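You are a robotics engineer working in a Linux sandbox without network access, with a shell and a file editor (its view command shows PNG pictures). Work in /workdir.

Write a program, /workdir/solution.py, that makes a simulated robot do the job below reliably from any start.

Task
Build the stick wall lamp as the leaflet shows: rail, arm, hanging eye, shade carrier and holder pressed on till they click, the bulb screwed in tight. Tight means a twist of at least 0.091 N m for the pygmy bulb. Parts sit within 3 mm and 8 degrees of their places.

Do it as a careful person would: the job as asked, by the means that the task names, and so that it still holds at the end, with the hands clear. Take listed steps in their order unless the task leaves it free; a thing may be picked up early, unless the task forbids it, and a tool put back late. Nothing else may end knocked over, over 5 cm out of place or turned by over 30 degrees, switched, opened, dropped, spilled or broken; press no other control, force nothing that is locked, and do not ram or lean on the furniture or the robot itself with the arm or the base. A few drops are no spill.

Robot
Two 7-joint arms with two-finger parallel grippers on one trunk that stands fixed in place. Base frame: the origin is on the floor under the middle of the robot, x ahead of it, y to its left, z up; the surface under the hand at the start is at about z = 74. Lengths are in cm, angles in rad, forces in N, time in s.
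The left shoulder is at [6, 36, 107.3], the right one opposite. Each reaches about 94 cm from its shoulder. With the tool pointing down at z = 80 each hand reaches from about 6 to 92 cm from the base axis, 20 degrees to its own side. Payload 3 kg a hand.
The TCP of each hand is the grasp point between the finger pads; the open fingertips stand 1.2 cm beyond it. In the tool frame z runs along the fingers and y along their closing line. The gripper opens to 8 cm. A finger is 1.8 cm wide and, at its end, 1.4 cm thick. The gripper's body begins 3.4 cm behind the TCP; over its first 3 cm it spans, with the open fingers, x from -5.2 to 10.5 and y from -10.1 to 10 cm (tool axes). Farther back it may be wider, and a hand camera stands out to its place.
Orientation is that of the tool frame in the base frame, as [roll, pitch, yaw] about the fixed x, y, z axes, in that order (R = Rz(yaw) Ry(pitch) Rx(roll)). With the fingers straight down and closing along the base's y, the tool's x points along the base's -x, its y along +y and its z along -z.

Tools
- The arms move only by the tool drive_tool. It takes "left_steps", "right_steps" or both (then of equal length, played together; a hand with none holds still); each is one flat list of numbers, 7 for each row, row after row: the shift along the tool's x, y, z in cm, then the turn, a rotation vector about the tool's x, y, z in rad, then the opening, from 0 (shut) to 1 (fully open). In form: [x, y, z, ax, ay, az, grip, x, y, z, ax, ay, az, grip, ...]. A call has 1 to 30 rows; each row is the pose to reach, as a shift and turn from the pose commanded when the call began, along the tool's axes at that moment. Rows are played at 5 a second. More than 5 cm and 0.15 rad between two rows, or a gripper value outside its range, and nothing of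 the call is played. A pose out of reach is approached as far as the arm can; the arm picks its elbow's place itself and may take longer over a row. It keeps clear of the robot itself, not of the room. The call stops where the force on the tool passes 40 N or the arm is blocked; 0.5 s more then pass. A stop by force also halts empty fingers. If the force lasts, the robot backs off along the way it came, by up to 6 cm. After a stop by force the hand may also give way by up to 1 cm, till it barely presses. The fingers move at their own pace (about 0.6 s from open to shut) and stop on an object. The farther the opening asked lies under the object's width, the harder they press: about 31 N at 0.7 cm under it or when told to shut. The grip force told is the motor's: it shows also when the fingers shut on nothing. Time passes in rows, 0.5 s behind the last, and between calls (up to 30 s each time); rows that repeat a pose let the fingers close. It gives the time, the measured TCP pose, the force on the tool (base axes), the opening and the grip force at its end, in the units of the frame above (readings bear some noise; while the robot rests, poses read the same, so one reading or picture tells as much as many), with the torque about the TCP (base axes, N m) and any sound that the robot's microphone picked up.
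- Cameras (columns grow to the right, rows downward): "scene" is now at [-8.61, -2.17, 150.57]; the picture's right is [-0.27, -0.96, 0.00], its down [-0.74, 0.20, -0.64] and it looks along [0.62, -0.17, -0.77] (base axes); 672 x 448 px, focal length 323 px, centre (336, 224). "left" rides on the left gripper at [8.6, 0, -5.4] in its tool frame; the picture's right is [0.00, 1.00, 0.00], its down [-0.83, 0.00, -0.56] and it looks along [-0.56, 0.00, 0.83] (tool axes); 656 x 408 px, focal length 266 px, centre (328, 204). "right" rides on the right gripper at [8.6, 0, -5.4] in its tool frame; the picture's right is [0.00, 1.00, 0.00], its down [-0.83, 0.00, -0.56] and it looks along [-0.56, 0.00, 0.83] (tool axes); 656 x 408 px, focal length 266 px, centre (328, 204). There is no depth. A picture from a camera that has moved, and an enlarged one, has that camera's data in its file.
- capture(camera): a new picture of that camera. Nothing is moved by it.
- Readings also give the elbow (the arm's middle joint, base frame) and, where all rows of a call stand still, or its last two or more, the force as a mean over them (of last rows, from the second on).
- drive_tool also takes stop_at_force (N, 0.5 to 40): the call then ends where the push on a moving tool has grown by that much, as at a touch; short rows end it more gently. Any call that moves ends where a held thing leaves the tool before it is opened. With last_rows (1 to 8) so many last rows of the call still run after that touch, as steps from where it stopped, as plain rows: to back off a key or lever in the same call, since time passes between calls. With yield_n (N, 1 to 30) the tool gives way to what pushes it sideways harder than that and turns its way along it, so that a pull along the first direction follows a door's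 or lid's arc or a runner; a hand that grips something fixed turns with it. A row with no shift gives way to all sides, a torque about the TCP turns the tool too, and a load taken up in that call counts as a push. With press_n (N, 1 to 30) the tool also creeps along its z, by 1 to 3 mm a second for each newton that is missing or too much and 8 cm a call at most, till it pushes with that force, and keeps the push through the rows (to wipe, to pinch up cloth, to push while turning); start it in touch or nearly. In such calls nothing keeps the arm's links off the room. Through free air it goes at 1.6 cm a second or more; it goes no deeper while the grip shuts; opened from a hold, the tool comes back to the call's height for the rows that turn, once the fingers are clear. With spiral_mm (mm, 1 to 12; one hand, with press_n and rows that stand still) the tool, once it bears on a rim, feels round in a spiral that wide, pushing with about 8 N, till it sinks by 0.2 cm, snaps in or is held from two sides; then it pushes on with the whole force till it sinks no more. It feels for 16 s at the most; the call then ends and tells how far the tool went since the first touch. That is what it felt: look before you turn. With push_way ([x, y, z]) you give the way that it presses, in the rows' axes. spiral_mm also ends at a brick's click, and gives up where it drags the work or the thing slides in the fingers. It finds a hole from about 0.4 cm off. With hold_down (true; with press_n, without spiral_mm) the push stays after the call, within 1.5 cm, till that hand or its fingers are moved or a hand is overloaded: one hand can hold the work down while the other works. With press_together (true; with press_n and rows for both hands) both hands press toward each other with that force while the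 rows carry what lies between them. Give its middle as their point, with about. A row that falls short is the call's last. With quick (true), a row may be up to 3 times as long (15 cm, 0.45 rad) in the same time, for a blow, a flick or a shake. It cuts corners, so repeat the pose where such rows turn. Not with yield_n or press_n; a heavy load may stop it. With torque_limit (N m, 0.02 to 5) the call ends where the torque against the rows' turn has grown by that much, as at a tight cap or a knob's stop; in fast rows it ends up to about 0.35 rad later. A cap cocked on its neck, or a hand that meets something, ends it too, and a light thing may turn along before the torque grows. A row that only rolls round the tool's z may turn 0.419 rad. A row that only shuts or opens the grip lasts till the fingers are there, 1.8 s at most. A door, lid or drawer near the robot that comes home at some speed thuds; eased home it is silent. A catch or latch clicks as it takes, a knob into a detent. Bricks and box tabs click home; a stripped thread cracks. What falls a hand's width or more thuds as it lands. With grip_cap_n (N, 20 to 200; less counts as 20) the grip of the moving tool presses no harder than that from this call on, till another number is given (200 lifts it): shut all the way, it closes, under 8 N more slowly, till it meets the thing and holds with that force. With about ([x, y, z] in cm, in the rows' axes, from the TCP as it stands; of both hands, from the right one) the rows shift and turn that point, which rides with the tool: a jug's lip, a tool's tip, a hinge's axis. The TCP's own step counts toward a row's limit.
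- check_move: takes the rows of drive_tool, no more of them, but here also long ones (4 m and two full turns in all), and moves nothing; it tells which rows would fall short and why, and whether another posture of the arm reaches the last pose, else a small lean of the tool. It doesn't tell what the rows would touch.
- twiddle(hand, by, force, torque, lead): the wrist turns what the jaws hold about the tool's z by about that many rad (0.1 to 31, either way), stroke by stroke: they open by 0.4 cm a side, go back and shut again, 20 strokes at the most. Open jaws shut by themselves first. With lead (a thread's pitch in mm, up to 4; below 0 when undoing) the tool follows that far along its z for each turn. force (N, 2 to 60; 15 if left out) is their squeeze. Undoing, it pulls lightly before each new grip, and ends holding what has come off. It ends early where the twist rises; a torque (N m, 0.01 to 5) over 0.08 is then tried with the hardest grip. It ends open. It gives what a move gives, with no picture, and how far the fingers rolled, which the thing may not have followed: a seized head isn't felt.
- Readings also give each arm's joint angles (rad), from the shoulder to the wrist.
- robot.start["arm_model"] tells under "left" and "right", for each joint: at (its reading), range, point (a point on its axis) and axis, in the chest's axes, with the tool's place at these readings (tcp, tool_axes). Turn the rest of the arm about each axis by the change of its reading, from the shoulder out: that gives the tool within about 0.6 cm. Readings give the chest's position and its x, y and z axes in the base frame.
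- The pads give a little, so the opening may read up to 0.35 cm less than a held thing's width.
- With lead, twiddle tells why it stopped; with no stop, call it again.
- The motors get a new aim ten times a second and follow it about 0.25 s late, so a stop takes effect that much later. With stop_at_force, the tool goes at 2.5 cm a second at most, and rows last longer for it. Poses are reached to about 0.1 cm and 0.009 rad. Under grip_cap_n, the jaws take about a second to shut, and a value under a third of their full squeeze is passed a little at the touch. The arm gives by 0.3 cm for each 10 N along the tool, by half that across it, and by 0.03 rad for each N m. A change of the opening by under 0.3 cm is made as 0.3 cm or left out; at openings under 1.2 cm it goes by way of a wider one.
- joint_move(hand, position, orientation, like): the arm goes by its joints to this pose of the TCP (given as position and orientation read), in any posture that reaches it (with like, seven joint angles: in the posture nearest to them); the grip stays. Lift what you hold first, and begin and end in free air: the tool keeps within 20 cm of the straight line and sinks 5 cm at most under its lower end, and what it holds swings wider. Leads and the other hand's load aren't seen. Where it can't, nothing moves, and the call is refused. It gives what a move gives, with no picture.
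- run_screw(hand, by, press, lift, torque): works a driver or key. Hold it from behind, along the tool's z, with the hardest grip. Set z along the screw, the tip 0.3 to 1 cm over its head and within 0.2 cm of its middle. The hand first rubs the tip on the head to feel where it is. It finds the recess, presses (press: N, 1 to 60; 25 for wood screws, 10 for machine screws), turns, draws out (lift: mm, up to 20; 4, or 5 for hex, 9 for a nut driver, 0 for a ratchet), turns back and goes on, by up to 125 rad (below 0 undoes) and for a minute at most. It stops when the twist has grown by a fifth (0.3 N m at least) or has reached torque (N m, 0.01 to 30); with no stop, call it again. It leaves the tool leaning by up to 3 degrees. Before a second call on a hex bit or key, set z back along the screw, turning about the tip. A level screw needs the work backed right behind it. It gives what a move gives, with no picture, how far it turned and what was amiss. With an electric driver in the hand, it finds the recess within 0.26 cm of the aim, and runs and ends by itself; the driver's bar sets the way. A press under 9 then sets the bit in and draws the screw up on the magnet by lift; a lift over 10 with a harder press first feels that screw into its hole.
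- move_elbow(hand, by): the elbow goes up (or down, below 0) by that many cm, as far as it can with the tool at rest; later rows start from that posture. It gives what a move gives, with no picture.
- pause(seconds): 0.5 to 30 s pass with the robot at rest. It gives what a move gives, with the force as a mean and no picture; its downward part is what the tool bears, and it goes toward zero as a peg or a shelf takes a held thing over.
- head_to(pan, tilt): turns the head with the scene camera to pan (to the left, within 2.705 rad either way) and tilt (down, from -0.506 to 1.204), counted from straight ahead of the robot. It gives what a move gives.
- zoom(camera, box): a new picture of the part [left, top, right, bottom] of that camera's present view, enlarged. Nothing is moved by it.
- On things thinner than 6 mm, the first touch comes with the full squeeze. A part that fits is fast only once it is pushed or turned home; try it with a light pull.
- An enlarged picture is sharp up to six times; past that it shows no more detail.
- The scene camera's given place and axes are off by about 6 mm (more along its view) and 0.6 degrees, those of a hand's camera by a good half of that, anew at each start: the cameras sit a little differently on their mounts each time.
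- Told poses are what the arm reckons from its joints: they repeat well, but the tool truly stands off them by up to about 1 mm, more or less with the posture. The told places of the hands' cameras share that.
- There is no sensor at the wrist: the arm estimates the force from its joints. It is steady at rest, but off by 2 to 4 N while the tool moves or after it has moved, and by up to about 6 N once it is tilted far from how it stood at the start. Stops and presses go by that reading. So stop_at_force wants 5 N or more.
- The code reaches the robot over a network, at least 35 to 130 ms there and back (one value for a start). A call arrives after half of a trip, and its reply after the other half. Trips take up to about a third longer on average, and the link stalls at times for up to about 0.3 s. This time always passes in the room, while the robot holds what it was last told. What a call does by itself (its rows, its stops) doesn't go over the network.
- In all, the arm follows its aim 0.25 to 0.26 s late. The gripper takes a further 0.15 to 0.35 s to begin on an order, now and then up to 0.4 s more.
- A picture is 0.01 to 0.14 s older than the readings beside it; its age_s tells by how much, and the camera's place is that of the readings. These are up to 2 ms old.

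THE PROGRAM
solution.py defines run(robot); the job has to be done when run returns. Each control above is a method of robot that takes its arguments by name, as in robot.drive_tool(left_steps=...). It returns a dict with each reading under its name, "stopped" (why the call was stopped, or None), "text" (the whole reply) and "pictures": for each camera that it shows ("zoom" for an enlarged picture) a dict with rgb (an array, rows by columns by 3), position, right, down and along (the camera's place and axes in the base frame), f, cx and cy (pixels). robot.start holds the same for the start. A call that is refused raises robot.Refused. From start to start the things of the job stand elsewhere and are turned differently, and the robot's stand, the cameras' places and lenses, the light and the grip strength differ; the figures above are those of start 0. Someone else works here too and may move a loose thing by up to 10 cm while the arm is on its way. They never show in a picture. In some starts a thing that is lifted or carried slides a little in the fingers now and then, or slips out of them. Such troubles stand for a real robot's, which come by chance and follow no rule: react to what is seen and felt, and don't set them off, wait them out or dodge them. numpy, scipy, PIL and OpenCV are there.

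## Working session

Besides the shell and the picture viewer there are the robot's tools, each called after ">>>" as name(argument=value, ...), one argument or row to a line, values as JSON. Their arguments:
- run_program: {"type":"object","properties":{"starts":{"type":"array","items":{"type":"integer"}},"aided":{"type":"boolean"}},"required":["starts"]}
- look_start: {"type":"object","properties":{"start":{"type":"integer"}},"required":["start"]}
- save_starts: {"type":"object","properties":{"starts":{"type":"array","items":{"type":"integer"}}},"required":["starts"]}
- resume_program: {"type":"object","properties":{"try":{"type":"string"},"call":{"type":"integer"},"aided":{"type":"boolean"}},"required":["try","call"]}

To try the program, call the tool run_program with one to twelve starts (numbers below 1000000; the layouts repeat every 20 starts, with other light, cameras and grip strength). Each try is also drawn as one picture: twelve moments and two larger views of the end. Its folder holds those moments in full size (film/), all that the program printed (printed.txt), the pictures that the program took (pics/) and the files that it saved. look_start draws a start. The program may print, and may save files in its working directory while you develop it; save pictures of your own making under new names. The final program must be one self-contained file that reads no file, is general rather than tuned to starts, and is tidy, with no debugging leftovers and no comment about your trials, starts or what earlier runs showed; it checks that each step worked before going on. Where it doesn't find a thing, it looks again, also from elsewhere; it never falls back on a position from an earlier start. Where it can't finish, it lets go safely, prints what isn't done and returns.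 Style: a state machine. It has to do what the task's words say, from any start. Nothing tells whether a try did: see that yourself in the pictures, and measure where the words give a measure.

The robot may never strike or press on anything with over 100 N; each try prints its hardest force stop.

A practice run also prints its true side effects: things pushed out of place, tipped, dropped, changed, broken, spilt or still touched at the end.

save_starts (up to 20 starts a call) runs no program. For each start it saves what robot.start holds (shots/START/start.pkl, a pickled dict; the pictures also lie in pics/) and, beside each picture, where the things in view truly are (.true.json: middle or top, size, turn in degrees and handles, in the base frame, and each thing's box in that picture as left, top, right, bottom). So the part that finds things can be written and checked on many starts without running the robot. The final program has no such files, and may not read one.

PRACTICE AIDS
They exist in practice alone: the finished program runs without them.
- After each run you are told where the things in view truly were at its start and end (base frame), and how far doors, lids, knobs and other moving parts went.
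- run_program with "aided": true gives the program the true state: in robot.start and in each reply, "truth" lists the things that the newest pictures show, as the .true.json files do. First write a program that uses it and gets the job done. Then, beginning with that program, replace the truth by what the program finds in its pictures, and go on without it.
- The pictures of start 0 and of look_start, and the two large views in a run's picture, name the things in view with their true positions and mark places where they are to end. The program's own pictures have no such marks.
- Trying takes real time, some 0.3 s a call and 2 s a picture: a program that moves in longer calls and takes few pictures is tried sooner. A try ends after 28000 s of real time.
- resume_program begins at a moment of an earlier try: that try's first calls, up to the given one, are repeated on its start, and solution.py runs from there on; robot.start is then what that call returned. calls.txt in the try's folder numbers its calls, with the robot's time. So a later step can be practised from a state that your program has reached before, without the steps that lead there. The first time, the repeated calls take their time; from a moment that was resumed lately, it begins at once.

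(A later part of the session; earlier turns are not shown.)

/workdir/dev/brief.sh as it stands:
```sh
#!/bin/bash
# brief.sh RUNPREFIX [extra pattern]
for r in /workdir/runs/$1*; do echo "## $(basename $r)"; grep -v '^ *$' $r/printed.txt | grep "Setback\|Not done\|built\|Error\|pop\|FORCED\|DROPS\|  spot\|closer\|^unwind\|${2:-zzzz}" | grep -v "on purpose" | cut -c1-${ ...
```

>>> run_program(
  starts=[12,13,14,15,16,17],
  aided=true,
)

```text
start 12: the program ran to its end; ended at 2650 s after 1665 calls; force stops 0; side effects: none; picture: runs/042_start12/film.png
truly, at the start (base frame, cm): slatted back plate middle [53.1, -11.3, 76.6], turned -93.0 degrees; triangle brace middle [52.6, 7.2, 79.1], turned -93.0 degrees; triangle brace middle [59.5, 6.8, 79.1], turned -93.0 degrees; drum shade middle [55.0, -41.0, 81.6], turned -93.0 degrees; notched rail middle [43.7, 9.7, 77.2], turned -93.0 degrees; forked arm middle [58.6, 17.4, 81.8], turned -93.0 degrees; hanging eye middle [48.2, 20.2, 76.5], turned -93.0 degrees; shade carrier middle [42.6, -29.8, 77.2], turned -93.0 degrees; ribbed bulb holder middle [54.5, -30.4, 78.1], turned -93.0 degrees; pygmy bulb middle [42.0, -40.3, 79.1], turned -93.0 degrees; green craft board middle [51.1, -11.2, 76.1], turned -93.0 degrees; stick wall lamp leaflet middle [82.1, -12.6, 87.3], turned -98.0 degrees
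truly, at the end (base frame, cm): slatted back plate middle [52.9, -11.3, 76.6], turned -94.0 degrees; triangle brace middle [51.7, -5.3, 79.7], turned -94.0 degrees; triangle brace middle [54.5, -5.4, 79.7], turned -94.0 degrees; drum shade middle [69.0, -17.8, 76.8], turned 172.0 degrees; notched rail middle [53.0, -10.0, 77.0], turned -94.0 degrees; forked arm middle [53.1, -7.3, 82.5], turned -94.0 degrees; hanging eye middle [53.6, -0.3, 77.1], turned -94.0 degrees; shade carrier middle [53.1, -7.3, 88.5], turned -93.0 degrees; ribbed bulb holder middle [53.1, -7.3, 91.1], turned -93.0 degrees; pygmy bulb middle [53.2, -7.3, 94.3], turned 130.0 degrees; green craft board middle [51.1, -11.2, 76.1], turned -93.0 degrees
6 19.2 -1.9] 4 (array([-0.064, 18.683,  0.913,  2.174, -0.096,  2.178]), '0.63/938')
  closer [11.276 17.676  0.928 -2.178  0.096  2.175] 0.65/1858
===== shade 2491.7
Setback: there is no way to take the shade
calib left 4 [ 51.025 -11.325  76.034   0.      0.     -1.624] [-0.276  0.065  0.362 -0.003  0.003  0.004] 0.9466456273964515
calib right 4 [ 51.098 -11.307  76.077  -0.001  -0.     -1.626] [-0.085  0.331  0.627  0.001  0.002  0.005] 1.566627242268902
search: lamp [ 0.006  1.814  0.009 -0.001 -0.001 -0.013] 0.57
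   shade 0.48/1393 [-0.032  0.071  0.061 -0.003  0.     0.   ]
===== shade 2553.1
hunt shade [-0.07  18.678  0.915] [[2.0, 19.6, -1.9], [8.4, 19.2, -1.9], [14.4, 21.6, -1.9], [-4.4, 21.6, -1.9], [-1.2, 14.4, 0.0]]
  spot [ 2.  19.6 -1.9] 4 (array([-0.075, 18.655,  0.918,  2.178, -0.092,  2.174]), '0.66/938')
  closer [11.269 17.66   0.917 -1.25  -1.143  1.146] 0.65/1858
===== shade 2638.7
Setback: there is no way to take the shade
Not done: shade
------------------------------------------------------------------------------------------------------------------------------------------------------------------------------------------------------------------------------------------------------------------------------------------------------------------------------------------------------------------------------------------------------------------------------------------------------------------------------------------------------------------------------------------------------------------------------------------------------------------------------------------------------------------------------------------------------------------------------------------------------------------------------------------------------------------------------------------------------------------------------------------------------------------------------------------------------------------------------------------------------------------------------------------------------------------------------------------------------------------------------------------------------------------------------------------------------------------------------------------------------------------------------------------------------------------------------------------------------------------------------------------------------------------------------------------------------------------------------------------------------------------------------------------------------------
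real time 2794 cpu 1011

start 13: the program ran to its end; ended at 1121 s after 734 calls; force stops 0; side effects: none; picture: runs/042_start13/film.png
truly, at the start (base frame, cm): slatted back plate middle [47.1, -7.3, 76.6], turned -92.0 degrees; triangle brace middle [46.2, 11.3, 79.1], turned -92.0 degrees; triangle brace middle [53.2, 11.0, 79.1], turned -92.0 degrees; drum shade middle [49.6, -36.9, 81.6], turned -92.0 degrees; notched rail middle [37.3, 13.6, 77.2], turned -92.0 degrees; forked arm middle [52.0, 21.6, 81.8], turned -92.0 degrees; hanging eye middle [41.6, 24.1, 76.5], turned -92.0 degrees; shade carrier middle [37.0, -26.0, 77.2], turned -92.0 degrees; ribbed bulb holder middle [48.9, -26.4, 78.1], turned -92.0 degrees; pygmy bulb middle [36.6, -36.4, 79.1], turned -92.0 degrees; green craft board middle [45.1, -7.2, 76.1], turned -92.0 degrees; stick wall lamp leaflet middle [75.1, -0.5, 87.3], turned -92.0 degrees
truly, at the end (base frame, cm): slatted back plate middle [47.3, -7.0, 76.6], turned -93.0 degrees; triangle brace middle [46.4, -1.0, 79.7], turned -93.0 degrees; triangle brace middle [48.8, -1.1, 79.7], turned -93.0 degrees; drum shade middle [47.5, -3.0, 94.5], turned -96.0 degrees; notched rail middle [47.3, -5.7, 77.0], turned -93.0 degrees; forked arm middle [47.5, -3.0, 82.5], turned -92.0 degrees; hanging eye middle [47.8, 4.0, 77.1], turned -92.0 degrees; shade carrier middle [47.5, -3.0, 88.5], turned -96.0 degrees; ribbed bulb holder middle [47.5, -3.0, 91.1], turned -95.0 degrees; pygmy bulb middle [47.4, -3.0, 94.3], turned 106.0 degrees; green craft board middle [45.1, -7.2, 76.1], turned -92.0 degrees
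12 sw 0.94 w 5.60 at [0.  0.  9.6] -> right c0.1 lean 0.00 sw 0.95 w 5.60 at [0.  0.  9.6] 
sight [-0.007 -0.001  0.007  0.     0.     0.   ] 0.68/186
at [ 0.111 -0.018  0.037 -0.     0.002 -0.001] False 8.473582176761987
gap 5.61 for 5.6
measure: slid [-0.077 -0.036 -0.028 -0.001  0.007  0.001] sup 0.75/235 lamp [-0.194  1.912  0.079  0.003 -0.006 -0.076] sup 0.57/174
off [-0.074  0.126 10.308  0.001 -0.004  0.061]
measure: slid [ 0.031  0.039 -0.001 -0.001 -0.006 -0.004] sup 0.82/182 lamp [-0.212  1.88   0.084 -0.    -0.006 -0.075] sup 0.67/116
off [ 0.061 -0.044  1.975 -0.002  0.002 -0.001]
in [-0.071 -0.044  0.005 -0.002  0.002 -0.001] [1.1, -0.8, 3.2] 5
inspect (array([-0.1  ,  0.003,  0.   , -0.005,  0.002, -0.004]), '0.80/198') lamp [-0.22   1.93  -0.074] 0.64
inspect (array([-0.014,  0.006, -0.014, -0.003, -0.002, -0.004]), '0.77/31') (array([-0.046, -0.042,  0.021, -0.001,  0.003,  0.006]), '0.74/36') lamp [-0.275  2.129 -0.02 ] 0.60
The lamp is built.
--------------------------------------------------------------------------------------------------------------------------------------------------------------------------------------------------------------------------------------------------------------------------------------------------------------------------------------------------------------------------------------------------------------------------------------------------------------------------------------------------------------------------------------------------------------------------------------------------------------------------------------------------------------------------------------------------------------------------------------------------------------------------------------------------------------------------------------------------------------------------------------------------------------------------------------------------------------------------------------------------------------------------------------------------------------------------------------------------------------------------------------------------------------------------------------------------------------------------------------------------------------------------------------------------------------------------------------------------------------------------------------------------------------------------------------------------------------------------------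----------------------------------------------------------------------------
real time 1161 cpu 205

start 14: the program ran to its end; ended at 1285 s after 852 calls; force stops 0; side effects: none; picture: runs/042_start14/film.png
truly, at the start (base frame, cm): slatted back plate middle [46.8, -11.4, 76.6], turned -93.0 degrees; triangle brace middle [46.2, 7.1, 79.1], turned -93.0 degrees; triangle brace middle [53.2, 6.8, 79.1], turned -93.0 degrees; drum shade middle [48.9, -41.1, 81.6], turned -93.0 degrees; notched rail middle [37.3, 9.5, 77.2], turned -93.0 degrees; forked arm middle [52.1, 17.3, 81.8], turned -93.0 degrees; hanging eye middle [41.8, 20.1, 76.5], turned -93.0 degrees; shade carrier middle [36.4, -30.0, 77.2], turned -93.0 degrees; ribbed bulb holder middle [48.4, -30.5, 78.1], turned -93.0 degrees; pygmy bulb middle [36.0, -40.5, 79.1], turned -93.0 degrees; stick wall lamp leaflet middle [74.5, -15.1, 87.3], turned -85.0 degrees; green craft board middle [44.8, -11.3, 76.1], turned -93.0 degrees
truly, at the end (base frame, cm): slatted back plate middle [46.5, -11.4, 76.6], turned -94.0 degrees; triangle brace middle [45.8, -5.3, 79.7], turned -94.0 degrees; triangle brace middle [48.1, -5.5, 79.7], turned -94.0 degrees; drum shade middle [46.8, -7.3, 94.5], turned -94.0 degrees; notched rail middle [46.6, -10.1, 77.0], turned -94.0 degrees; forked arm middle [46.8, -7.4, 82.5], turned -94.0 degrees; hanging eye middle [47.3, -0.4, 77.1], turned -94.0 degrees; shade carrier middle [46.8, -7.4, 88.5], turned -93.0 degrees; ribbed bulb holder middle [46.8, -7.4, 91.1], turned -93.0 degrees; pygmy bulb middle [46.8, -7.4, 94.3], turned -19.0 degrees; stick wall lamp leaflet middle [74.5, -15.1, 87.3], turned -85.0 degrees; green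 craft board middle [44.8, -11.3, 76.1], turned -93.0 degrees
5.6
measure: slid [-0.03   0.053 -0.097  0.005  0.006 -0.002] sup 0.71/222 lamp [-0.054  1.694  0.101 -0.    -0.004 -0.016] sup 0.54/175
off [-0.062  0.194 10.397  0.012  0.009  0.021]
measure: slid [ 0.033 -0.04   0.06  -0.001 -0.007 -0.001] sup 0.80/175 lamp [-0.081  1.717  0.063 -0.001 -0.003 -0.014] sup 0.67/117
off [-0.058  0.044  2.011 -0.003  0.003 -0.005]
in [-0.088 -0.02   0.001 -0.002 -0.    -0.005] [-0.9, -0.6, 7.7] 5
inspect (array([-0.089, -0.053, -0.004, -0.003,  0.005, -0.006]), '0.81/192') lamp [-0.078  1.707 -0.015] 0.67
inspect (array([ 0.01 , -0.045,  0.018, -0.133, -0.004,  0.001]), '0.78/36') (array([ 0.007,  0.043,  0.015,  0.135, -0.002,  0.002]), '0.78/36') lamp [-0.05   1.698 -0.022] 0.70
straighten [-5.816  0.013  5.641  2.5    0.002  1.9  ]
inspect (array([ 0.027, -0.015, -0.033,  0.002, -0.001,  0.001]), '0.80/31') (array([-0.027,  0.022, -0.001,  0.003, -0.   ,  0.003]), '0.77/36') lamp [-0.067  1.684 -0.022] 0.71
The lamp is built.
------------------------------------------------------------------------------------------------------------------------------------------------------------------------------------------------------------------------------------------------------------------------------------------------------------------------------------------------------------------------------------------------------------------------------------------------------------------------------------------------------------------------------------------------------------------------------------------------------------------------------------------------------------------------------------------------------------------------------------------------------------------------------------------------------------------------------------------------------------------------------------------------------------------------------------------------------------------------------------------------------------------------------------------------------------------------------------------------------------------------------------------------------------------------------------------------------------------------------------------------------------------------------------------------------------------------------------------------------------------------------------------------------------------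------------------------------------------------------------------------------------------------------------------------------------------
real time 1299 cpu 193

start 15: the program ran to its end; ended at 1088 s after 750 calls; force stops 0; side effects: none; picture: runs/042_start15/film.png
truly, at the start (base frame, cm): slatted back plate middle [57.4, -4.1, 76.6], turned -93.0 degrees; triangle brace middle [56.8, 14.5, 79.1], turned -93.0 degrees; triangle brace middle [63.8, 14.1, 79.1], turned -93.0 degrees; drum shade middle [59.4, -33.7, 81.6], turned -93.0 degrees; notched rail middle [47.9, 16.9, 77.2], turned -93.0 degrees; forked arm middle [62.8, 24.7, 81.8], turned -93.0 degrees; hanging eye middle [52.5, 27.4, 76.5], turned -93.0 degrees; shade carrier middle [47.0, -22.6, 77.2], turned -93.0 degrees; ribbed bulb holder middle [59.0, -23.2, 78.1], turned -93.0 degrees; pygmy bulb middle [46.5, -33.1, 79.1], turned -93.0 degrees; green craft board middle [55.4, -4.0, 76.1], turned -93.0 degrees; stick wall lamp leaflet middle [86.3, -11.0, 87.3], turned -87.0 degrees
truly, at the end (base frame, cm): slatted back plate middle [57.9, -4.5, 76.6], turned -94.0 degrees; triangle brace middle [57.1, 1.6, 79.7], turned -94.0 degrees; triangle brace middle [59.5, 1.5, 79.7], turned -94.0 degrees; drum shade middle [58.2, -0.4, 94.5], turned -94.0 degrees; notched rail middle [58.0, -3.2, 77.0], turned -94.0 degrees; forked arm middle [58.2, -0.5, 82.5], turned -93.0 degrees; hanging eye middle [58.6, 6.5, 77.1], turned -94.0 degrees; shade carrier middle [58.2, -0.4, 88.5], turned -93.0 degrees; ribbed bulb holder middle [58.2, -0.4, 91.1], turned -92.0 degrees; pygmy bulb middle [58.1, -0.4, 94.3], turned 126.0 degrees; green craft board middle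 [55.4, -4.0, 76.1], turned -93.0 degrees
 sw 0.96 w 5.60 at [0.  0.  9.6] -> right c0.1 lean 0.01 sw 0.96 w 5.60 at [0.  0.  9.6] 
sight [-0.011  0.024  0.004  0.     0.     0.01 ] 0.69/187
at [ 0.001 -0.001 -0.052 -0.003 -0.001 -0.003] False 8.399999999999997
gap 5.63 for 5.6
measure: slid [-0.031  0.034 -0.059 -0.003  0.004 -0.001] sup 0.71/224 lamp [ 0.391  2.482  0.059  0.001 -0.004 -0.013] sup 0.58/172
off [-0.011  0.033 10.32   0.003  0.01   0.003]
measure: slid [ 0.007 -0.001  0.006 -0.001 -0.004  0.   ] sup 0.82/178 lamp [ 0.373  2.507  0.027 -0.    -0.003 -0.008] sup 0.70/116
off [ 0.009  0.006  2.023  0.001  0.    -0.003]
in [-0.034 -0.029  0.013  0.001  0.    -0.003] [-0.3, -0.7, -0.1] 5
inspect (array([-0.051, -0.031, -0.007, -0.001,  0.004, -0.003]), '0.81/191') lamp [ 0.381  2.517 -0.01 ] 0.74
inspect (array([-0.012,  0.   , -0.028,  0.003, -0.003,  0.   ]), '0.80/32') (array([ 0.057,  0.002, -0.02 ,  0.005, -0.003,  0.004]), '0.77/38') lamp [ 0.361  2.456 -0.015] 0.75
The lamp is built.
--------------------------------------------------------------------------------------------------------------------------------------------------------------------------------------------------------------------------------------------------------------------------------------------------------------------------------------------------------------------------------------------------------------------------------------------------------------------------------------------------------------------------------------------------------------------------------------------------------------------------------------------------------------------------------------------------------------------------------------------------------------------------------------------------------------------------------------------------------------------------------------------------------------------------------------------------------------------------------------------------------------------------------------------------------------------------------------------------------------------------------------------------------------------------------------------------------------------------------------------------------------------------------------------------------------------------------------------------------------------------------------------------------------------------------------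----------------------------------------------------------------------------------------------------------------------
real time 1119 cpu 172

start 16: the program ran to its end; ended at 2169 s after 1356 calls; force stops 0; side effects: none; picture: runs/042_start16/film.png
truly, at the start (base frame, cm): slatted back plate middle [46.4, -12.2, 76.6], turned -90.0 degrees; triangle brace middle [44.8, 6.3, 79.1], turned -90.0 degrees; triangle brace middle [51.8, 6.3, 79.1], turned -90.0 degrees; drum shade middle [49.9, -41.7, 81.6], turned -90.0 degrees; notched rail middle [35.8, 8.2, 77.2], turned -90.0 degrees; forked arm middle [50.3, 16.8, 81.8], turned -90.0 degrees; hanging eye middle [39.8, 19.0, 76.5], turned -90.0 degrees; shade carrier middle [36.9, -31.3, 77.2], turned -90.0 degrees; ribbed bulb holder middle [48.9, -31.2, 78.1], turned -90.0 degrees; pygmy bulb middle [36.9, -41.8, 79.1], turned -90.0 degrees; stick wall lamp leaflet middle [76.6, -22.1, 87.3], turned -106.0 degrees; green craft board middle [44.4, -12.2, 76.1], turned -90.0 degrees
truly, at the end (base frame, cm): slatted back plate middle [46.2, -11.8, 76.6], turned -88.0 degrees; triangle brace middle [47.2, -5.7, 79.7], turned -88.0 degrees; triangle brace middle [43.4, -5.7, 77.2], turned -80.0 degrees; drum shade middle [49.9, -41.7, 81.6], turned -90.0 degrees; notched rail middle [46.1, -10.5, 77.0], turned -88.0 degrees; forked arm middle [50.3, 16.8, 81.8], turned -90.0 degrees; hanging eye middle [39.8, 19.0, 76.5], turned -90.0 degrees; shade carrier middle [36.9, -31.3, 77.2], turned -90.0 degrees; ribbed bulb holder middle [48.9, -31.2, 78.1], turned -90.0 degrees; pygmy bulb middle [36.9, -41.8, 79.1], turned -90.0 degrees; stick wall lamp leaflet middle [76.6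, -22.1, 87.3], turned -106.0 degrees; green craft board middle [44.4, -12.2, 76.1], turned -90.0 degrees
05  0.002  0.004] 0.7647037674939107
search: lamp [-0.442  1.813 -0.009  0.002 -0.001  0.028] 0.49
   shade carrier 0.70/369 [ 0.003 -0.002 -0.002  0.     0.    -0.001]
   brace 0.46/222 [ 0.019  0.029 -0.004  0.     0.    -0.001]
   hanging eye 0.70/86 [ 0.005  0.     0.008  0.     0.    -0.004]
   bulb 0.62/128 [-0.003 -0.001 -0.001  0.     0.    -0.032]
   holder 0.63/242 [ 0.008  0.004 -0.006  0.     0.     0.001]
   arm 0.50/216 [-0.003 -0.002  0.012  0.     0.     0.   ]
   shade 0.49/772 [ 0.006  0.003 -0.001  0.     0.    -0.005]
===== brace 2106.5
plan right c7.3 lean 0.90 sw -2.17 w 0.35 at [2.2 0.  5.7] -> left c3.9 lean 0.45 sw 0.94 w 0.35 at [-0.4  0.   3.4] [14.  -7.5 12.  -0.1  0.4  0.4]
sight [-0.019 -0.009  0.004  0.     0.     0.003] 0.78/25
at [ 0.039  0.032 -0.016 -0.003 -0.001  0.   ] False 4.213131766939711
gap 0.0 for 0.35
Setback: the fingers did not close on the brace
Not done: brace, arm, hanging eye, shade carrier, holder, bulb, shade
----------------------------------------------------------------------------------------------------------------------------------------------------------------------------------------------------------------------------------------------------------------------------------------------------------------------------------------------------------------------------------------------------------------------------------------------------------------------------------------------------------------------------------------------------------------------------------------------------------------------------------------------------------------------------------------------------------------------------------------------------------------------------------------------------------------------------------------------------------------------------------------------------------------------------------------------------------------------------------------------------------------------------------------------------------------------------------------------------------------------------------------------------------------------------------------------------------------------------------------------------------------------------------------------------------------------------------------------------------------------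--------------------------------------------------------------------------------------------------------------------------------------------------------------------------------------
real time 1877 cpu 429

start 17: the program ran to its end; ended at 1108 s after 753 calls; force stops 0; side effects: none; picture: runs/042_start17/film.png
truly, at the start (base frame, cm): slatted back plate middle [46.8, -3.2, 76.6], turned -91.0 degrees; triangle brace middle [45.7, 15.3, 79.1], turned -91.0 degrees; triangle brace middle [52.7, 15.2, 79.1], turned -91.0 degrees; drum shade middle [49.7, -32.8, 81.6], turned -91.0 degrees; notched rail middle [36.7, 17.5, 77.2], turned -91.0 degrees; forked arm middle [51.4, 25.7, 81.8], turned -91.0 degrees; hanging eye middle [40.9, 28.1, 76.5], turned -91.0 degrees; shade carrier middle [36.9, -22.0, 77.2], turned -91.0 degrees; ribbed bulb holder middle [48.9, -22.2, 78.1], turned -91.0 degrees; pygmy bulb middle [36.7, -32.5, 79.1], turned -91.0 degrees; green craft board middle [44.8, -3.2, 76.1], turned -91.0 degrees; stick wall lamp leaflet middle [77.7, -3.4, 87.3], turned -88.0 degrees
truly, at the end (base frame, cm): slatted back plate middle [46.8, -3.3, 76.6], turned -91.0 degrees; triangle brace middle [45.8, 2.7, 79.7], turned -91.0 degrees; triangle brace middle [48.2, 2.7, 79.7], turned -91.0 degrees; drum shade middle [46.9, 0.6, 94.5], turned -91.0 degrees; notched rail middle [46.9, -2.0, 77.0], turned -91.0 degrees; forked arm middle [46.9, 0.7, 82.5], turned -91.0 degrees; hanging eye middle [47.1, 7.8, 77.1], turned -92.0 degrees; shade carrier middle [46.9, 0.7, 88.5], turned -90.0 degrees; ribbed bulb holder middle [46.9, 0.7, 91.1], turned 0.0 degrees; pygmy bulb middle [46.9, 0.7, 94.3], turned 119.0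 degrees; green craft board middle [44.8, -3.2, 76.1], turned -91.0 degrees
an 0.00 sw 0.98 w 5.60 at [0.  0.  9.6] -> right c0.1 lean 0.00 sw 0.98 w 5.60 at [0.  0.  9.6] 
sight [-0.019 -0.015  0.03   0.     0.    -0.01 ] 0.70/187
at [ 0.057  0.032  0.017  0.002  0.001 -0.003] False 8.399999999999991
gap 5.6 for 5.6
measure: slid [-0.008 -0.02  -0.049 -0.006  0.006 -0.002] sup 0.74/224 lamp [ 0.061  2.112  0.064  0.    -0.001  0.009] sup 0.61/172
off [ 0.019  0.118 10.439  0.004 -0.01   0.004]
measure: slid [ 0.     0.038 -0.022 -0.001  0.001 -0.007] sup 0.84/174 lamp [ 0.208  2.098  0.014 -0.002 -0.002  0.006] sup 0.67/118
off [-0.053 -0.125  2.046 -0.001 -0.003  0.006]
in [-0.021 -0.018  0.046  0.002  0.001 -0.   ] [1.7, 1.4, 2.7] 5
inspect (array([ 0.027,  0.063,  0.005, -0.002,  0.005, -0.01 ]), '0.82/184') lamp [0.076 2.106 0.01 ] 0.72
inspect (array([-0.11 , -0.032,  0.034, -0.   ,  0.005,  0.004]), '0.82/31') (array([ 0.208,  0.066, -0.117,  0.005, -0.009, -0.002]), '0.80/35') lamp [ 0.099  2.019 -0.002] 0.73
The lamp is built.
----------------------------------------------------------------------------------------------------------------------------------------------------------------------------------------------------------------------------------------------------------------------------------------------------------------------------------------------------------------------------------------------------------------------------------------------------------------------------------------------------------------------------------------------------------------------------------------------------------------------------------------------------------------------------------------------------------------------------------------------------------------------------------------------------------------------------------------------------------------------------------------------------------------------------------------------------------------------------------------------------------------------------------------------------------------------------------------------------------------------------------------------------------------------------------------------------------------------------------------------------------------------------------------------------------------------------------------------------------------------------------------------------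--------------------------------------------------------------------------------------------------------------------------------------------------------
real time 1090 cpu 170
```

```bash
cd /workdir && W=150 bash dev/brief.sh 042 | head -150
```

```text
## 042_start12
 1 DROPS ['brace', 'brace', 'shade']
 1 FORCED brace [-15.317   6.436   3.504] call 97
 1   spot [-14.    6.8   0. ] 4 (array([-15.327,   6.332,   0.04 ,   0.002,  -0.001,  -0.007]), '0.73/118')
 1   closer [-15.325   6.333   0.023   0.002  -0.     -0.006] 0.75/224
 1 FORCED brace [-12.341   0.747   3.505] call 241
 1   spot [-12.8   1.2   0. ] 4 (array([-12.584,   0.646,   0.309,   0.002,  -0.14 ,  -0.004]), '0.69/113')
 1   closer [-12.583   0.639   0.324   0.002  -0.14   -0.004] 0.74/217
 1 FORCED shade [15.286  3.962  3.411] call 587
 1   spot [ 9.6 18.8 -1.9] 4 (array([-0.074, 18.702,  0.899,  1.986,  0.306,  1.954]), '0.60/926')
 1   closer [-0.074 18.709  0.907  0.968  1.319  0.849] 0.66/1854
 1 Setback: there is no way to take the shade
 1   spot [ 2.4 19.6 -1.9] 4 (array([-0.059, 18.733,  0.917,  2.178, -0.098,  2.177]), '0.62/936')
 1   closer [-0.066 18.726  0.928  1.25   1.145  1.144] 0.63/1865
 1 Setback: there is no way to take the shade
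 1   spot [ 9.6 19.2 -1.9] 4 (array([-0.092, 18.683,  0.987, -2.021,  0.494, -2.06 ]), '0.63/927')
 1   closer [11.251 17.679  0.998 -1.99  -0.306  1.95 ] 0.63/1848
 1 Setback: there is no way to take the shade
 1   spot [ 2.  19.6 -1.9] 4 (array([11.293, 17.683,  0.93 , -0.071, -1.569, -0.066]), '0.61/937')
 1   closer [-0.05  18.679  0.955  1.248  1.145  1.145] 0.64/1857
 1 Setback: there is no way to take the shade
 1   spot [ 2.  19.6 -1.9] 4 (array([-0.049, 18.643,  0.966,  2.177, -0.092,  2.175]), '0.62/937')
 1   closer [-0.052 18.643  0.986  0.064  1.571 -0.072] 0.61/1858
 1 Setback: there is no way to take the shade
 1   spot [ 9.6 19.2 -1.9] 4 (array([-0.064, 18.682,  0.929,  2.171, -0.095,  2.179]), '0.61/926')
 1   closer [-0.071 18.69   0.904  1.248  1.143  1.144] 0.64/1855
 1 Setback: there is no way to take the shade
 1   spot [ 2.  19.6 -1.9] 4 (array([-0.062, 18.656,  0.926,  2.177, -0.094,  2.176]), '0.61/938')
 1   closer [-0.072 18.672  0.914  1.247  1.146  1.143] 0.61/1857
 1 Setback: there is no way to take the shade
 1   spot [ 2.  19.6 -1.9] 4 (array([11.284, 17.685,  0.884, -0.07 , -1.568, -0.068]), '0.63/937')
 1   closer [11.275 17.69   0.889 -0.07  -1.57  -0.069] 0.64/1857
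 1 Setback: there is no way to take the shade
 1   spot [ 9.6 19.2 -1.9] 4 (array([11.279, 17.688,  0.925,  0.24 , -1.566, -0.377]), '0.62/939')
 1   closer [-0.078 18.687  0.895  1.517  0.919  1.431] 0.65/1858
 1 Setback: there is no way to take the shade
 1   spot [ 2.  19.6 -1.9] 4 (array([11.257, 17.669,  0.929, -0.068, -1.57 , -0.067]), '0.60/947')
 1   closer [-0.083 18.651  0.937  0.066  1.57  -0.071] 0.63/1857
 1 Setback: there is no way to take the shade
 1   spot [ 9.6 19.2 -1.9] 4 (array([-0.064, 18.683,  0.913,  2.174, -0.096,  2.178]), '0.63/938')
 1   closer [11.276 17.676  0.928 -2.178  0.096  2.175] 0.65/1858
 1 Setback: there is no way to take the shade
 1   spot [ 2.  19.6 -1.9] 4 (array([-0.075, 18.655,  0.918,  2.178, -0.092,  2.174]), '0.66/938')
 1   closer [11.269 17.66   0.917 -1.25  -1.143  1.146] 0.65/1858
 1 Setback: there is no way to take the shade
 1 Not done: shade
## 042_start13
 1 DROPS ['shade carrier', 'bulb', 'shade']
 1 FORCED shade carrier [13.585 -5.29   3.499] call 223
 1   spot [13.6 -5.2  0. ] 4 (array([13.571, -5.303, -0.004, -0.001,  0.001, -1.571]), '0.81/271')
 1   closer [13.577 -5.305  0.01  -0.    -0.     1.57 ] 0.83/540
 1 FORCED bulb [ 6.691 -0.965 19.792] call 421
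 1   spot [ 6.8 -0.8  0.6] 4 (array([ 6.734, -1.015,  0.592, -0.011, -0.002,  2.153]), '0.56/68')
 1   closer [ 6.749 -1.015  0.594 -0.001 -0.014 -0.952] 0.60/136
 1 FORCED shade [26.154  5.142  3.49 ] call 598
 1   spot [25.6  6.   0. ] 4 (array([26.061,  5.147,  0.333, -0.032, -0.119,  0.754]), '0.66/766')
 1   closer [26.067  5.158  0.336  0.062 -0.108 -0.815] 0.67/1507
 1 The lamp is built.
## 042_start14
 1 DROPS ['brace', 'holder', 'bulb']
 1 FORCED brace [-6.811  3.528  3.475] call 96
 1   spot [-5.975  3.249  0.601] 4 (array([-6.216,  3.262,  0.884,  0.001,  0.114, -0.003]), '0.69/112')
 1   closer [-6.214  3.261  0.867  0.     0.114 -0.004] 0.70/222
 1 FORCED holder [17.958  4.282  3.649] call 371
 1   spot [18.   8.4  0. ] 4 (array([17.825,  4.738,  0.987,  0.092,  0.078, -1.038]), '0.38/120')
 1   closer [17.884  4.257  0.998  0.006  0.002  2.067] 0.59/235
 1 Setback: the holder slipped out of the right hand
 1   spot [12.4  4.   0. ] 4 (array([13.678,  3.324,  1.117,  1.093, -0.973, -1.669]), '0.66/109')
 1   closer [13.676  3.335  1.109  0.077 -1.268 -0.35 ] 0.64/219
 1 FORCED bulb [11.179 -2.592  9.911] call 630
 1   spot [12.  -2.4  0. ] 4 (array([11.353, -2.67 ,  0.027,  0.001, -0.004, -0.669]), '0.59/68')
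 1   closer [11.349 -2.666  0.023 -0.005 -0.001  2.468] 0.59/135
 1 The lamp is built.
## 042_start15
 1 DROPS ['rail', 'brace', 'shade carrier']
 1 FORCED rail [-12.542  -4.288   4.22 ] call 63
 1   spot [-13.2  -4.4   0. ] 4 (array([-12.558,  -4.301,   0.016,   0.013,  -0.001,   0.001]), '0.80/166')
 1   closer [-12.563  -4.307   0.041   0.008  -0.001   0.001] 0.81/329
 1 FORCED brace [-7.076  3.503  3.519] call 207
 1   spot [-5.995  3.228  0.599] 4 (array([-6.502,  3.506,  2.236,  1.821,  0.022,  0.096]), '0.67/175')
 1   closer [-6.498  3.511  2.219  1.821  0.018  0.098] 0.69/350
 1 FORCED shade carrier [ 1.464  0.277 13.43 ] call 477
 1   spot [ 1.2 -1.2  0.6] 4 (array([ 1.379,  0.392,  0.563, -0.004,  0.   , -0.011]), '0.70/267')
 1   closer [ 1.375  0.395  0.57  -0.001  0.001 -0.011] 0.72/536
 1 The lamp is built.
## 042_start16
 1 DROPS ['brace', 'bulb', 'shade']
 1 FORCED brace [-6.843  3.465  3.498] call 94
 1   spot [-6.005  3.203  0.601] 4 (array([-3.235,  1.753,  3.749, -2.207,  0.1  ,  1.85 ]), '0.40/99')
 1   closer [-3.231  1.748  3.727 -2.204  0.117  1.852] 0.35/198
 1   spot [-0.4  3.6  0.6] 3 (array([-6.883,  1.151,  2.638, -2.427,  0.211, -1.624]), '0.39/86')
 1   closer [-6.943  1.166  2.574 -2.433  0.209 -1.618] 0.35/193
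 1   spot [3.6 2.4 0.6] 4 (array([ 4.588,  2.792,  3.269,  1.248,  1.195, -1.156]), '0.32/123')
 1   closer [ 4.632  2.789  3.165  1.237  1.192 -1.177] 0.34/249
 1   spot [-4.4  4.8  0.6] 4 (array([-3.222,  1.146,  3.835, -2.196,  0.199,  1.859]), '0.40/103')
 1   closer [-3.219  1.136  3.836 -2.195  0.207  1.85 ] 0.31/201
 1   spot [-15.2   2.8   0. ] 4 (array([-15.054,   0.441,   2.417,  -2.205,   0.05 ,   2.218]), '0.42/71')
 1   closer [-15.063   0.501   2.458  -2.217  -0.008   2.224] 0.47/148
 1   spot [-13.2   6.8   0. ] 4 (array([-10.445,   5.024,   0.094,   0.044,  -0.094,  -1.573]), '0.22/84')
 1 Setback: the brace does not sit in its place
 1   spot [-6.452  2.896  0.6  ] 4 (array([-2.802,  3.017,  3.872,  2.346,  0.038, -2.046]), '0.61/122')
 1   closer [-2.826  3.044  3.851  2.343  0.055 -2.049] 0.68/233
13 Setback: the fingers did not close on the brace
 1 Not done: brace, arm, hanging eye, shade carrier, holder, bulb, shade
## 042_start17
 1 DROPS ['arm', 'hanging eye', 'holder']
 1 FORCED arm [-13.731   3.492   8.129] call 159
 1   spot [-13.6   4.4   0. ] 4 (array([-13.756,   3.576,   0.012,   0.002,  -0.001,   0.029]), '0.64/160')
 1   closer [-13.79    3.54    0.023  -0.002  -0.     -3.109] 0.62/328
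 1 FORCED hanging eye [-10.451   1.829   3.54 ] call 301
 1   spot [-9.811  2.018  0.587] 4 (array([-10.279,   1.892,   1.392,   0.016,  -0.48 ,  -0.014]), '0.71/76')
 1   closer [-10.293   1.896   1.363   0.015  -0.466  -0.004] 0.74/154
 1 FORCED holder [ 2.316  2.775 16.412] call 486
 1   spot [0.8 9.6 0. ] 4 (array([ 2.305,  4.351,  2.089, -1.32 , -1.07 , -1.139]), '0.65/86')
 1   closer [ 2.292  4.355  2.088 -1.565  0.168  0.073] 0.65/152
 1 The lamp is built.
```

View /workdir/runs/042_start12/film.png

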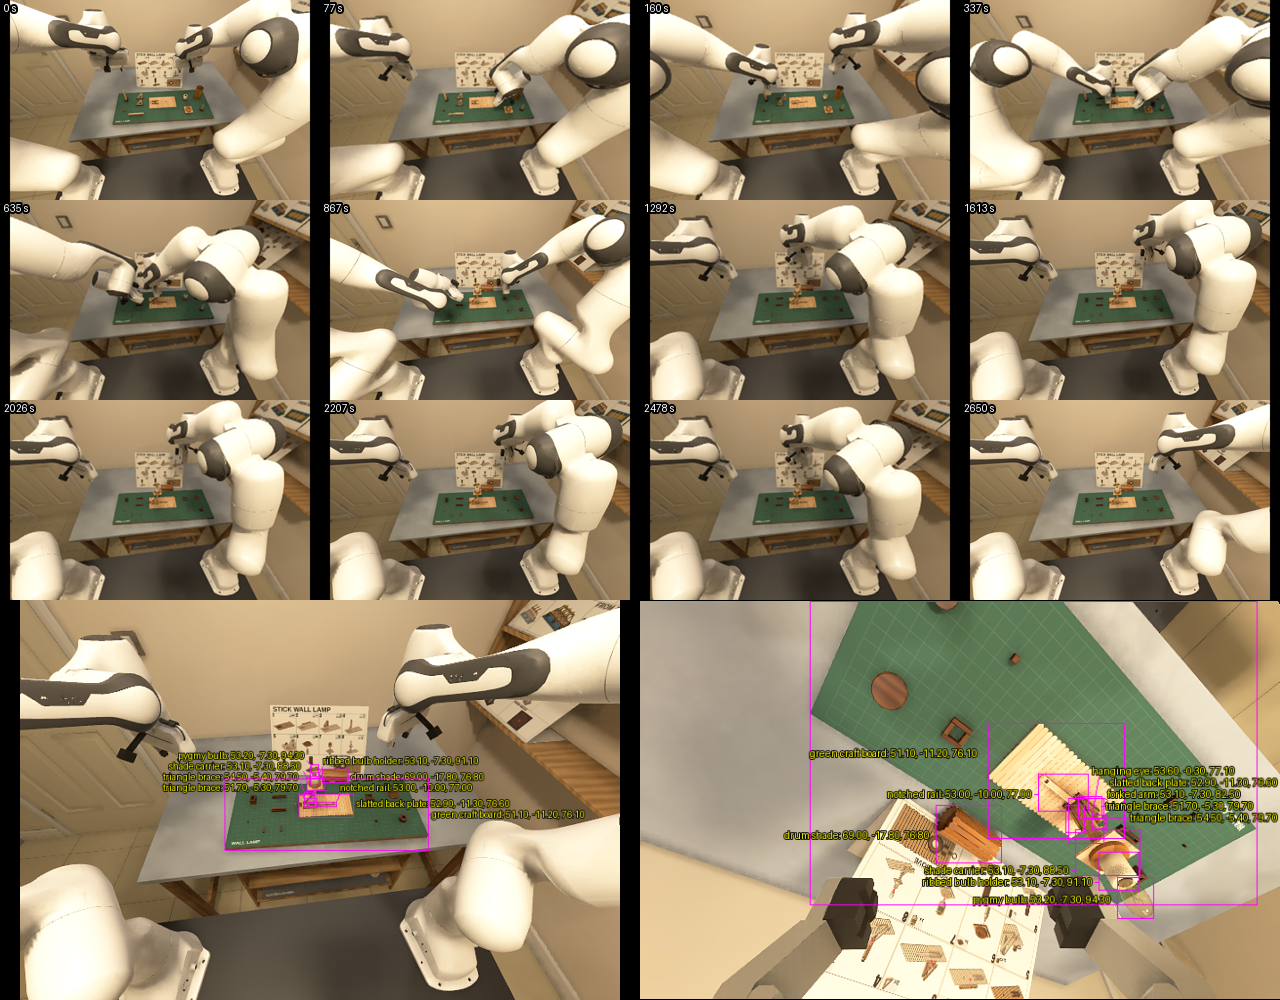

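```bash
cd /workdir && grep -v '^ *$' runs/042_start16/printed.txt | grep -v "^calib\|^   \(shade\|hanging\|bulb\|holder\|arm\)\|standing" | sed -n 14,130p | cut -c1-230; ls runs/042_start16 | grep "^o" | head -40
```

```text
inspect (array([-0.001,  0.006,  0.013,  0.012,  0.   , -0.   ]), '0.82/58') lamp [0.033 2.078 0.004] 0.72
===== brace 112.4
plan left c0.4 lean 0.15 sw 0.97 w 0.35 at [1.6 0.  6. ] -> left c0.4 lean 0.15 sw 0.97 w 0.35 at [1.6 0.  6. ] 
sight [ 0.024  0.066  0.007  0.     0.    -0.001] 0.83/29
at [ 0.014  0.005  0.043  0.003  0.001 -0.003] False 4.6759916246010365
gap 0.34 for 0.35
FORCED brace [-6.843  3.465  3.498] call 94
Setback: dropped on purpose
search: lamp [ 0.     2.029  0.004 -0.    -0.     0.004] 0.57
   brace 0.73/243 [-0.    -0.002 -0.001  0.     0.     0.001]
===== brace 192.7
hunt brace [-6.843  3.465  3.498] [[-6.0, 3.2, 0.6], [-0.4, 3.6, 0.6], [3.6, 2.4, 0.6], [-4.4, 4.8, 0.6], [-15.2, 2.8, 0.0], [-13.2, 6.8, 0.0]]
  spot [-6.005  3.203  0.601] 4 (array([-3.235,  1.753,  3.749, -2.207,  0.1  ,  1.85 ]), '0.40/99')
  closer [-3.231  1.748  3.727 -2.204  0.117  1.852] 0.35/198
   check row 2, 3, 4 (row 2: the arm would meet the other arm; short by 5.9 cm and 0.0 rad; another posture of the arm reaches the last pose)
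   check row 2, 3, 4 (row 2: the arm would meet the other arm; short by 5.9 cm and 0.0 rad; another posture of the arm reaches the last pose)
   check row 2, 3, 4 (row 2: the arm would meet the other arm; short by 7.4 cm and 0.0 rad; another posture of the arm reaches the last pose)
  spot [-0.4  3.6  0.6] 3 (array([-6.883,  1.151,  2.638, -2.427,  0.211, -1.624]), '0.39/86')
  closer [-6.943  1.166  2.574 -2.433  0.209 -1.618] 0.35/193
  spot [3.6 2.4 0.6] 4 (array([ 4.588,  2.792,  3.269,  1.248,  1.195, -1.156]), '0.32/123')
  closer [ 4.632  2.789  3.165  1.237  1.192 -1.177] 0.34/249
  spot [-4.4  4.8  0.6] 4 (array([-3.222,  1.146,  3.835, -2.196,  0.199,  1.859]), '0.40/103')
  closer [-3.219  1.136  3.836 -2.195  0.207  1.85 ] 0.31/201
  spot [-15.2   2.8   0. ] 4 (array([-15.054,   0.441,   2.417,  -2.205,   0.05 ,   2.218]), '0.42/71')
  closer [-15.063   0.501   2.458  -2.217  -0.008   2.224] 0.47/148
  spot [-13.2   6.8   0. ] 4 (array([-10.445,   5.024,   0.094,   0.044,  -0.094,  -1.573]), '0.22/84')
===== brace 633.4
plan left c2.3 lean 0.60 sw 0.97 w 0.35 at [-1.6  0.   0.8] -> right c0.2 lean 0.00 sw 0.98 w 0.35 at [1.6 0.  6. ] [12.6 -7.5 12.8 -0.3  0.8 -0.3]
sight [-0.001 -0.035 -0.123  0.003  0.    -0.   ] 0.64/14
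at [ 0.008 -0.011 -0.005  0.002 -0.001 -0.   ] False 2.583198726605343
gap 0.34 for 0.35
hand over [-0.974 -0.053 -0.163  0.001  0.118 -0.   ] 0.73/26
hand over [ 0.03  -0.029  0.532  0.     0.138  0.   ] 0.75/23
gap 0.36 for 0.35
measure: slid [-0.246  0.018 -0.094  0.002  0.039 -0.   ] sup 0.55/36 lamp [-0.048  1.948  0.036 -0.002 -0.     0.011] sup 0.59/199
off [ 0.053  0.058  1.613  0.002 -0.033 -0.007]
measure: slid [ 0.411 -0.006  0.25   0.001 -0.065  0.001] sup 0.52/38 lamp [-0.067  1.855  0.06  -0.    -0.001  0.017] sup 0.56/182
off [ 0.081  0.13   0.806  0.002  0.06  -0.006]
in [-0.049  0.027  0.732 -0.001  0.002  0.003] [0.6, -1.7, 0.2] 1
in [ 0.051  0.015  0.552 -0.001  0.002  0.003] [1.1, 0.2, -0.1] 1
in [-0.06  -0.003  0.542 -0.001  0.002  0.003] [0.9, 0.0, -0.1] 1
measure: slid [ 0.192 -0.023  0.194 -0.    -0.065 -0.   ] sup 0.50/37 lamp [-0.324  1.876  0.068 -0.    -0.001  0.02 ] sup 0.57/177
off [ 0.005  0.01   0.455 -0.002  0.067 -0.   ]
in [ 0.039  0.001  0.618  0.001 -0.001 -0.003] [1.8, -0.5, 0.1] 1
in [ 0.059  0.03   0.588  0.001 -0.001 -0.003] [1.3, -0.5, 0.2] 1
measure: slid [ 0.552  0.041  0.41   0.    -0.067  0.   ] sup 0.48/36 lamp [-0.414  1.817  0.06  -0.    -0.001  0.025] sup 0.57/179
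off [ 0.271 -0.004  0.352  0.004  0.066 -0.007]
in [ 0.038 -0.017  0.746  0.002 -0.002 -0.001] [1.6, -0.8, -0.1] 1
   CHANGE call 440 notched rail [46.2, -10.5, 77.0] -88.0 0 was [46.4, -11.0, 77.1] -90.0 0
in [-0.019  0.075  0.737  0.002 -0.002 -0.001] [1.3, -0.5, -0.2] 1
measure: slid [-0.152  0.025  0.458 -0.001  0.001  0.001] sup 0.52/36 lamp [-0.462  1.816  0.048 -0.001 -0.001  0.024] sup 0.54/187
off [-0.043  0.028  0.271  0.001 -0.003 -0.001]
in [ 0.009  0.097  0.231  0.001 -0.003 -0.001] [1.2, 0.6, 1.9] 1
in [ 0.047  0.006  0.171  0.001 -0.003 -0.001] [0.8, -0.5, 2.0] 1
inspect (array([ 0.227,  0.192, -0.583,  0.049,  0.033,  0.006]), '0.45/42') lamp [-0.49   1.829  0.024] 0.50
Setback: the brace does not sit in its place
search: lamp [-0.424  1.848  0.     0.002 -0.     0.025] 0.46
   brace 0.44/215 [-0.004 -0.007  0.015  0.     0.    -0.001]
===== brace 839.0
hunt brace [-6.518  2.883  0.678] [[-6.5, 2.9, 0.6], [-4.0, 4.8, 0.6], [-5.6, -1.6, 0.6], [0.0, 3.6, 0.6], [-8.0, 3.6, 0.6], [-0.8, 7.6, 0.0]]
  spot [-6.452  2.896  0.6  ] 4 (array([-2.802,  3.017,  3.872,  2.346,  0.038, -2.046]), '0.61/122')
  closer [-2.826  3.044  3.851  2.343  0.055 -2.049] 0.68/233
===== brace 929.7
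plan left c1.9 lean 0.00 sw 0.93 w 0.35 at [-1.6  0.   0.8] -> right c0.2 lean 0.00 sw 1.00 w 0.35 at [1.6 0.  6. ] [13.9 -9.3 20.  -0.6  0.8  0.9]
sight [-0.01  -0.053  0.084  0.007  0.     0.001] 0.77/16
at [-0.034 -0.029 -0.013 -0.003  0.001 -0.002] False 3.5254303032482928
gap 0.36 for 0.35
hand over [-0.095 -0.072 -0.138  0.001  0.016 -0.002] 0.84/27
hand over [-0.053 -0.003  0.026 -0.001 -0.007 -0.002] 0.85/24
gap 0.34 for 0.35
measure: slid [ 0.109  0.051 -0.024 -0.002  0.021  0.   ] sup 0.74/37 lamp [-0.43   1.788  0.057 -0.    -0.     0.028] sup 0.56/195
off [ 0.265 -0.027  1.465 -0.    -0.021 -0.002]
in [ 0.012  0.015  0.33  -0.001 -0.004 -0.002] [0.0, 0.1, 1.4] 1
in [ 0.039  0.055 -0.031 -0.001 -0.005 -0.002] [-1.0, 0.2, 5.9] 1
inspect (array([-0.044,  0.008,  0.003,  0.002, -0.001,  0.008]), '0.71/44') lamp [-0.498  1.813  0.029] 0.52
===== brace 1020.2
plan left c0.2 lean 0.00 sw 0.97 w 0.35 at [1.6 0.  6. ] -> left c0.1 lean 0.00 sw 0.94 w 0.35 at [1.6 0.  6. ] 
sight [-0.02   0.095  0.004  0.     0.     0.   ] 0.64/29
at [ 0.016  0.043 -0.007 -0.004  0.003  0.002] False 4.799999999999997
gap 0.0 for 0.35
Setback: the fingers did not close on the brace
search: lamp [-0.441  1.806 -0.002  0.002 -0.     0.028] 0.50
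   brace 0.47/215 [ 0.024 -0.099  0.004  0.     0.     0.002]
===== brace 1102.9
plan left c0.5 lean 0.15 sw 0.97 w 0.35 at [1.6 0.  6. ] -> left c0.4 lean 0.15 sw 0.94 w 0.35 at [1.6 0.  6. ] 
sight [0.    0.029 0.004 0.    0.    0.   ] 0.68/30
at [ 0.04   0.042  0.013 -0.    -0.001 -0.004] False 4.675991624601036
gap 0.0 for 0.35
Setback: the fingers did not close on the brace
search: lamp [-0.444  1.808  0.005  0.001 -0.     0.028] 0.50
   brace 0.46/215 [-0.001 -0.028 -0.003  0.     0.    -0.002]
===== brace 1194.7
plan left c0.6 lean 0.15 sw 0.97 w 0.35 at [1.6 0.  6. ] -> left c0.4 lean 0.15 sw 0.94 w 0.35 at [1.6 0.  6. ] 
sight [-0.007  0.073  0.003  0.     0.     0.   ] 0.62/30
at [ 0.046 -0.018  0.024 -0.001 -0.004 -0.001] False 4.675991624601036
gap 0.0 for 0.35
Setback: the fingers did not close on the brace
search: lamp [-0.443  1.806  0.001  0.002 -0.     0.028] 0.50
   brace 0.47/215 [ 0.004 -0.077 -0.008  0.     0.    -0.001]
===== brace 1285.2
plan left c0.9 lean 0.30 sw 0.97 w 0.35 at [1.6 0.  6. ] -> left c0.7 lean 0.30 sw 0.94 w 0.35 at [1.6 0.  6. ] 
sight [0.026 0.065 0.004 0.    0.    0.003] 0.71/28
at [-0.028  0.004 -0.046 -0.     0.003  0.004] False 4.581717622920838
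gap 0.0 for 0.35
Setback: the fingers did not close on the brace
search: lamp [-0.442  1.81  -0.001  0.001 -0.001  0.028] 0.50
   brace 0.46/215 [-0.025 -0.06  -0.005  0.     0.    -0.001]
===== brace 1376.9
plan left c1.1 lean 0.30 sw 0.97 w 0.35 at [1.6 0.  6. ] -> left c0.8 lean 0.30 sw 0.94 w 0.35 at [1.6 0.  6. ] 
sight [-0.034  0.054  0.004  0.     0.     0.001] 0.62/29
at [ 0.022 -0.079  0.021  0.002 -0.001 -0.   ] False 4.581717622920839
gap 0.0 for 0.35
Setback: the fingers did not close on the brace
search: lamp [-0.441  1.808  0.     0.002 -0.     0.028] 0.50
   brace 0.47/215 [ 0.034 -0.058  0.001  0.     0.    -0.003]
===== brace 1467.8
plan right c2.2 lean 0.00 sw 0.97 w 0.35 at [1.6 0.  6. ] -> right c0.3 lean 0.00 sw 1.00 w 0.35 at [1.6 0.  6. ] 
o01_rail.jpg
o02_rail.jpg
o03_inspect.jpg
o04_brace.jpg
o05_hunt.jpg
o06_hunt.jpg
o07_hunt.jpg
o08_hunt.jpg
o09_hunt.jpg
o10_brace.jpg
o11_over.jpg
o12_over.jpg
o13_brace.jpg
o14_brace.jpg
o15_brace.jpg
o16_brace.jpg
o17_brace.jpg
o18_inspect.jpg
o19_hunt.jpg
o20_brace.jpg
o21_over.jpg
o22_over.jpg
o23_brace.jpg
o24_inspect.jpg
o25_brace.jpg
o26_brace.jpg
o27_brace.jpg
o28_brace.jpg
o29_brace.jpg
o30_brace.jpg
o31_brace.jpg
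o32_brace.jpg
o33_brace.jpg
o34_brace.jpg
o35_brace.jpg
o36_brace.jpg
o37_brace.jpg
```

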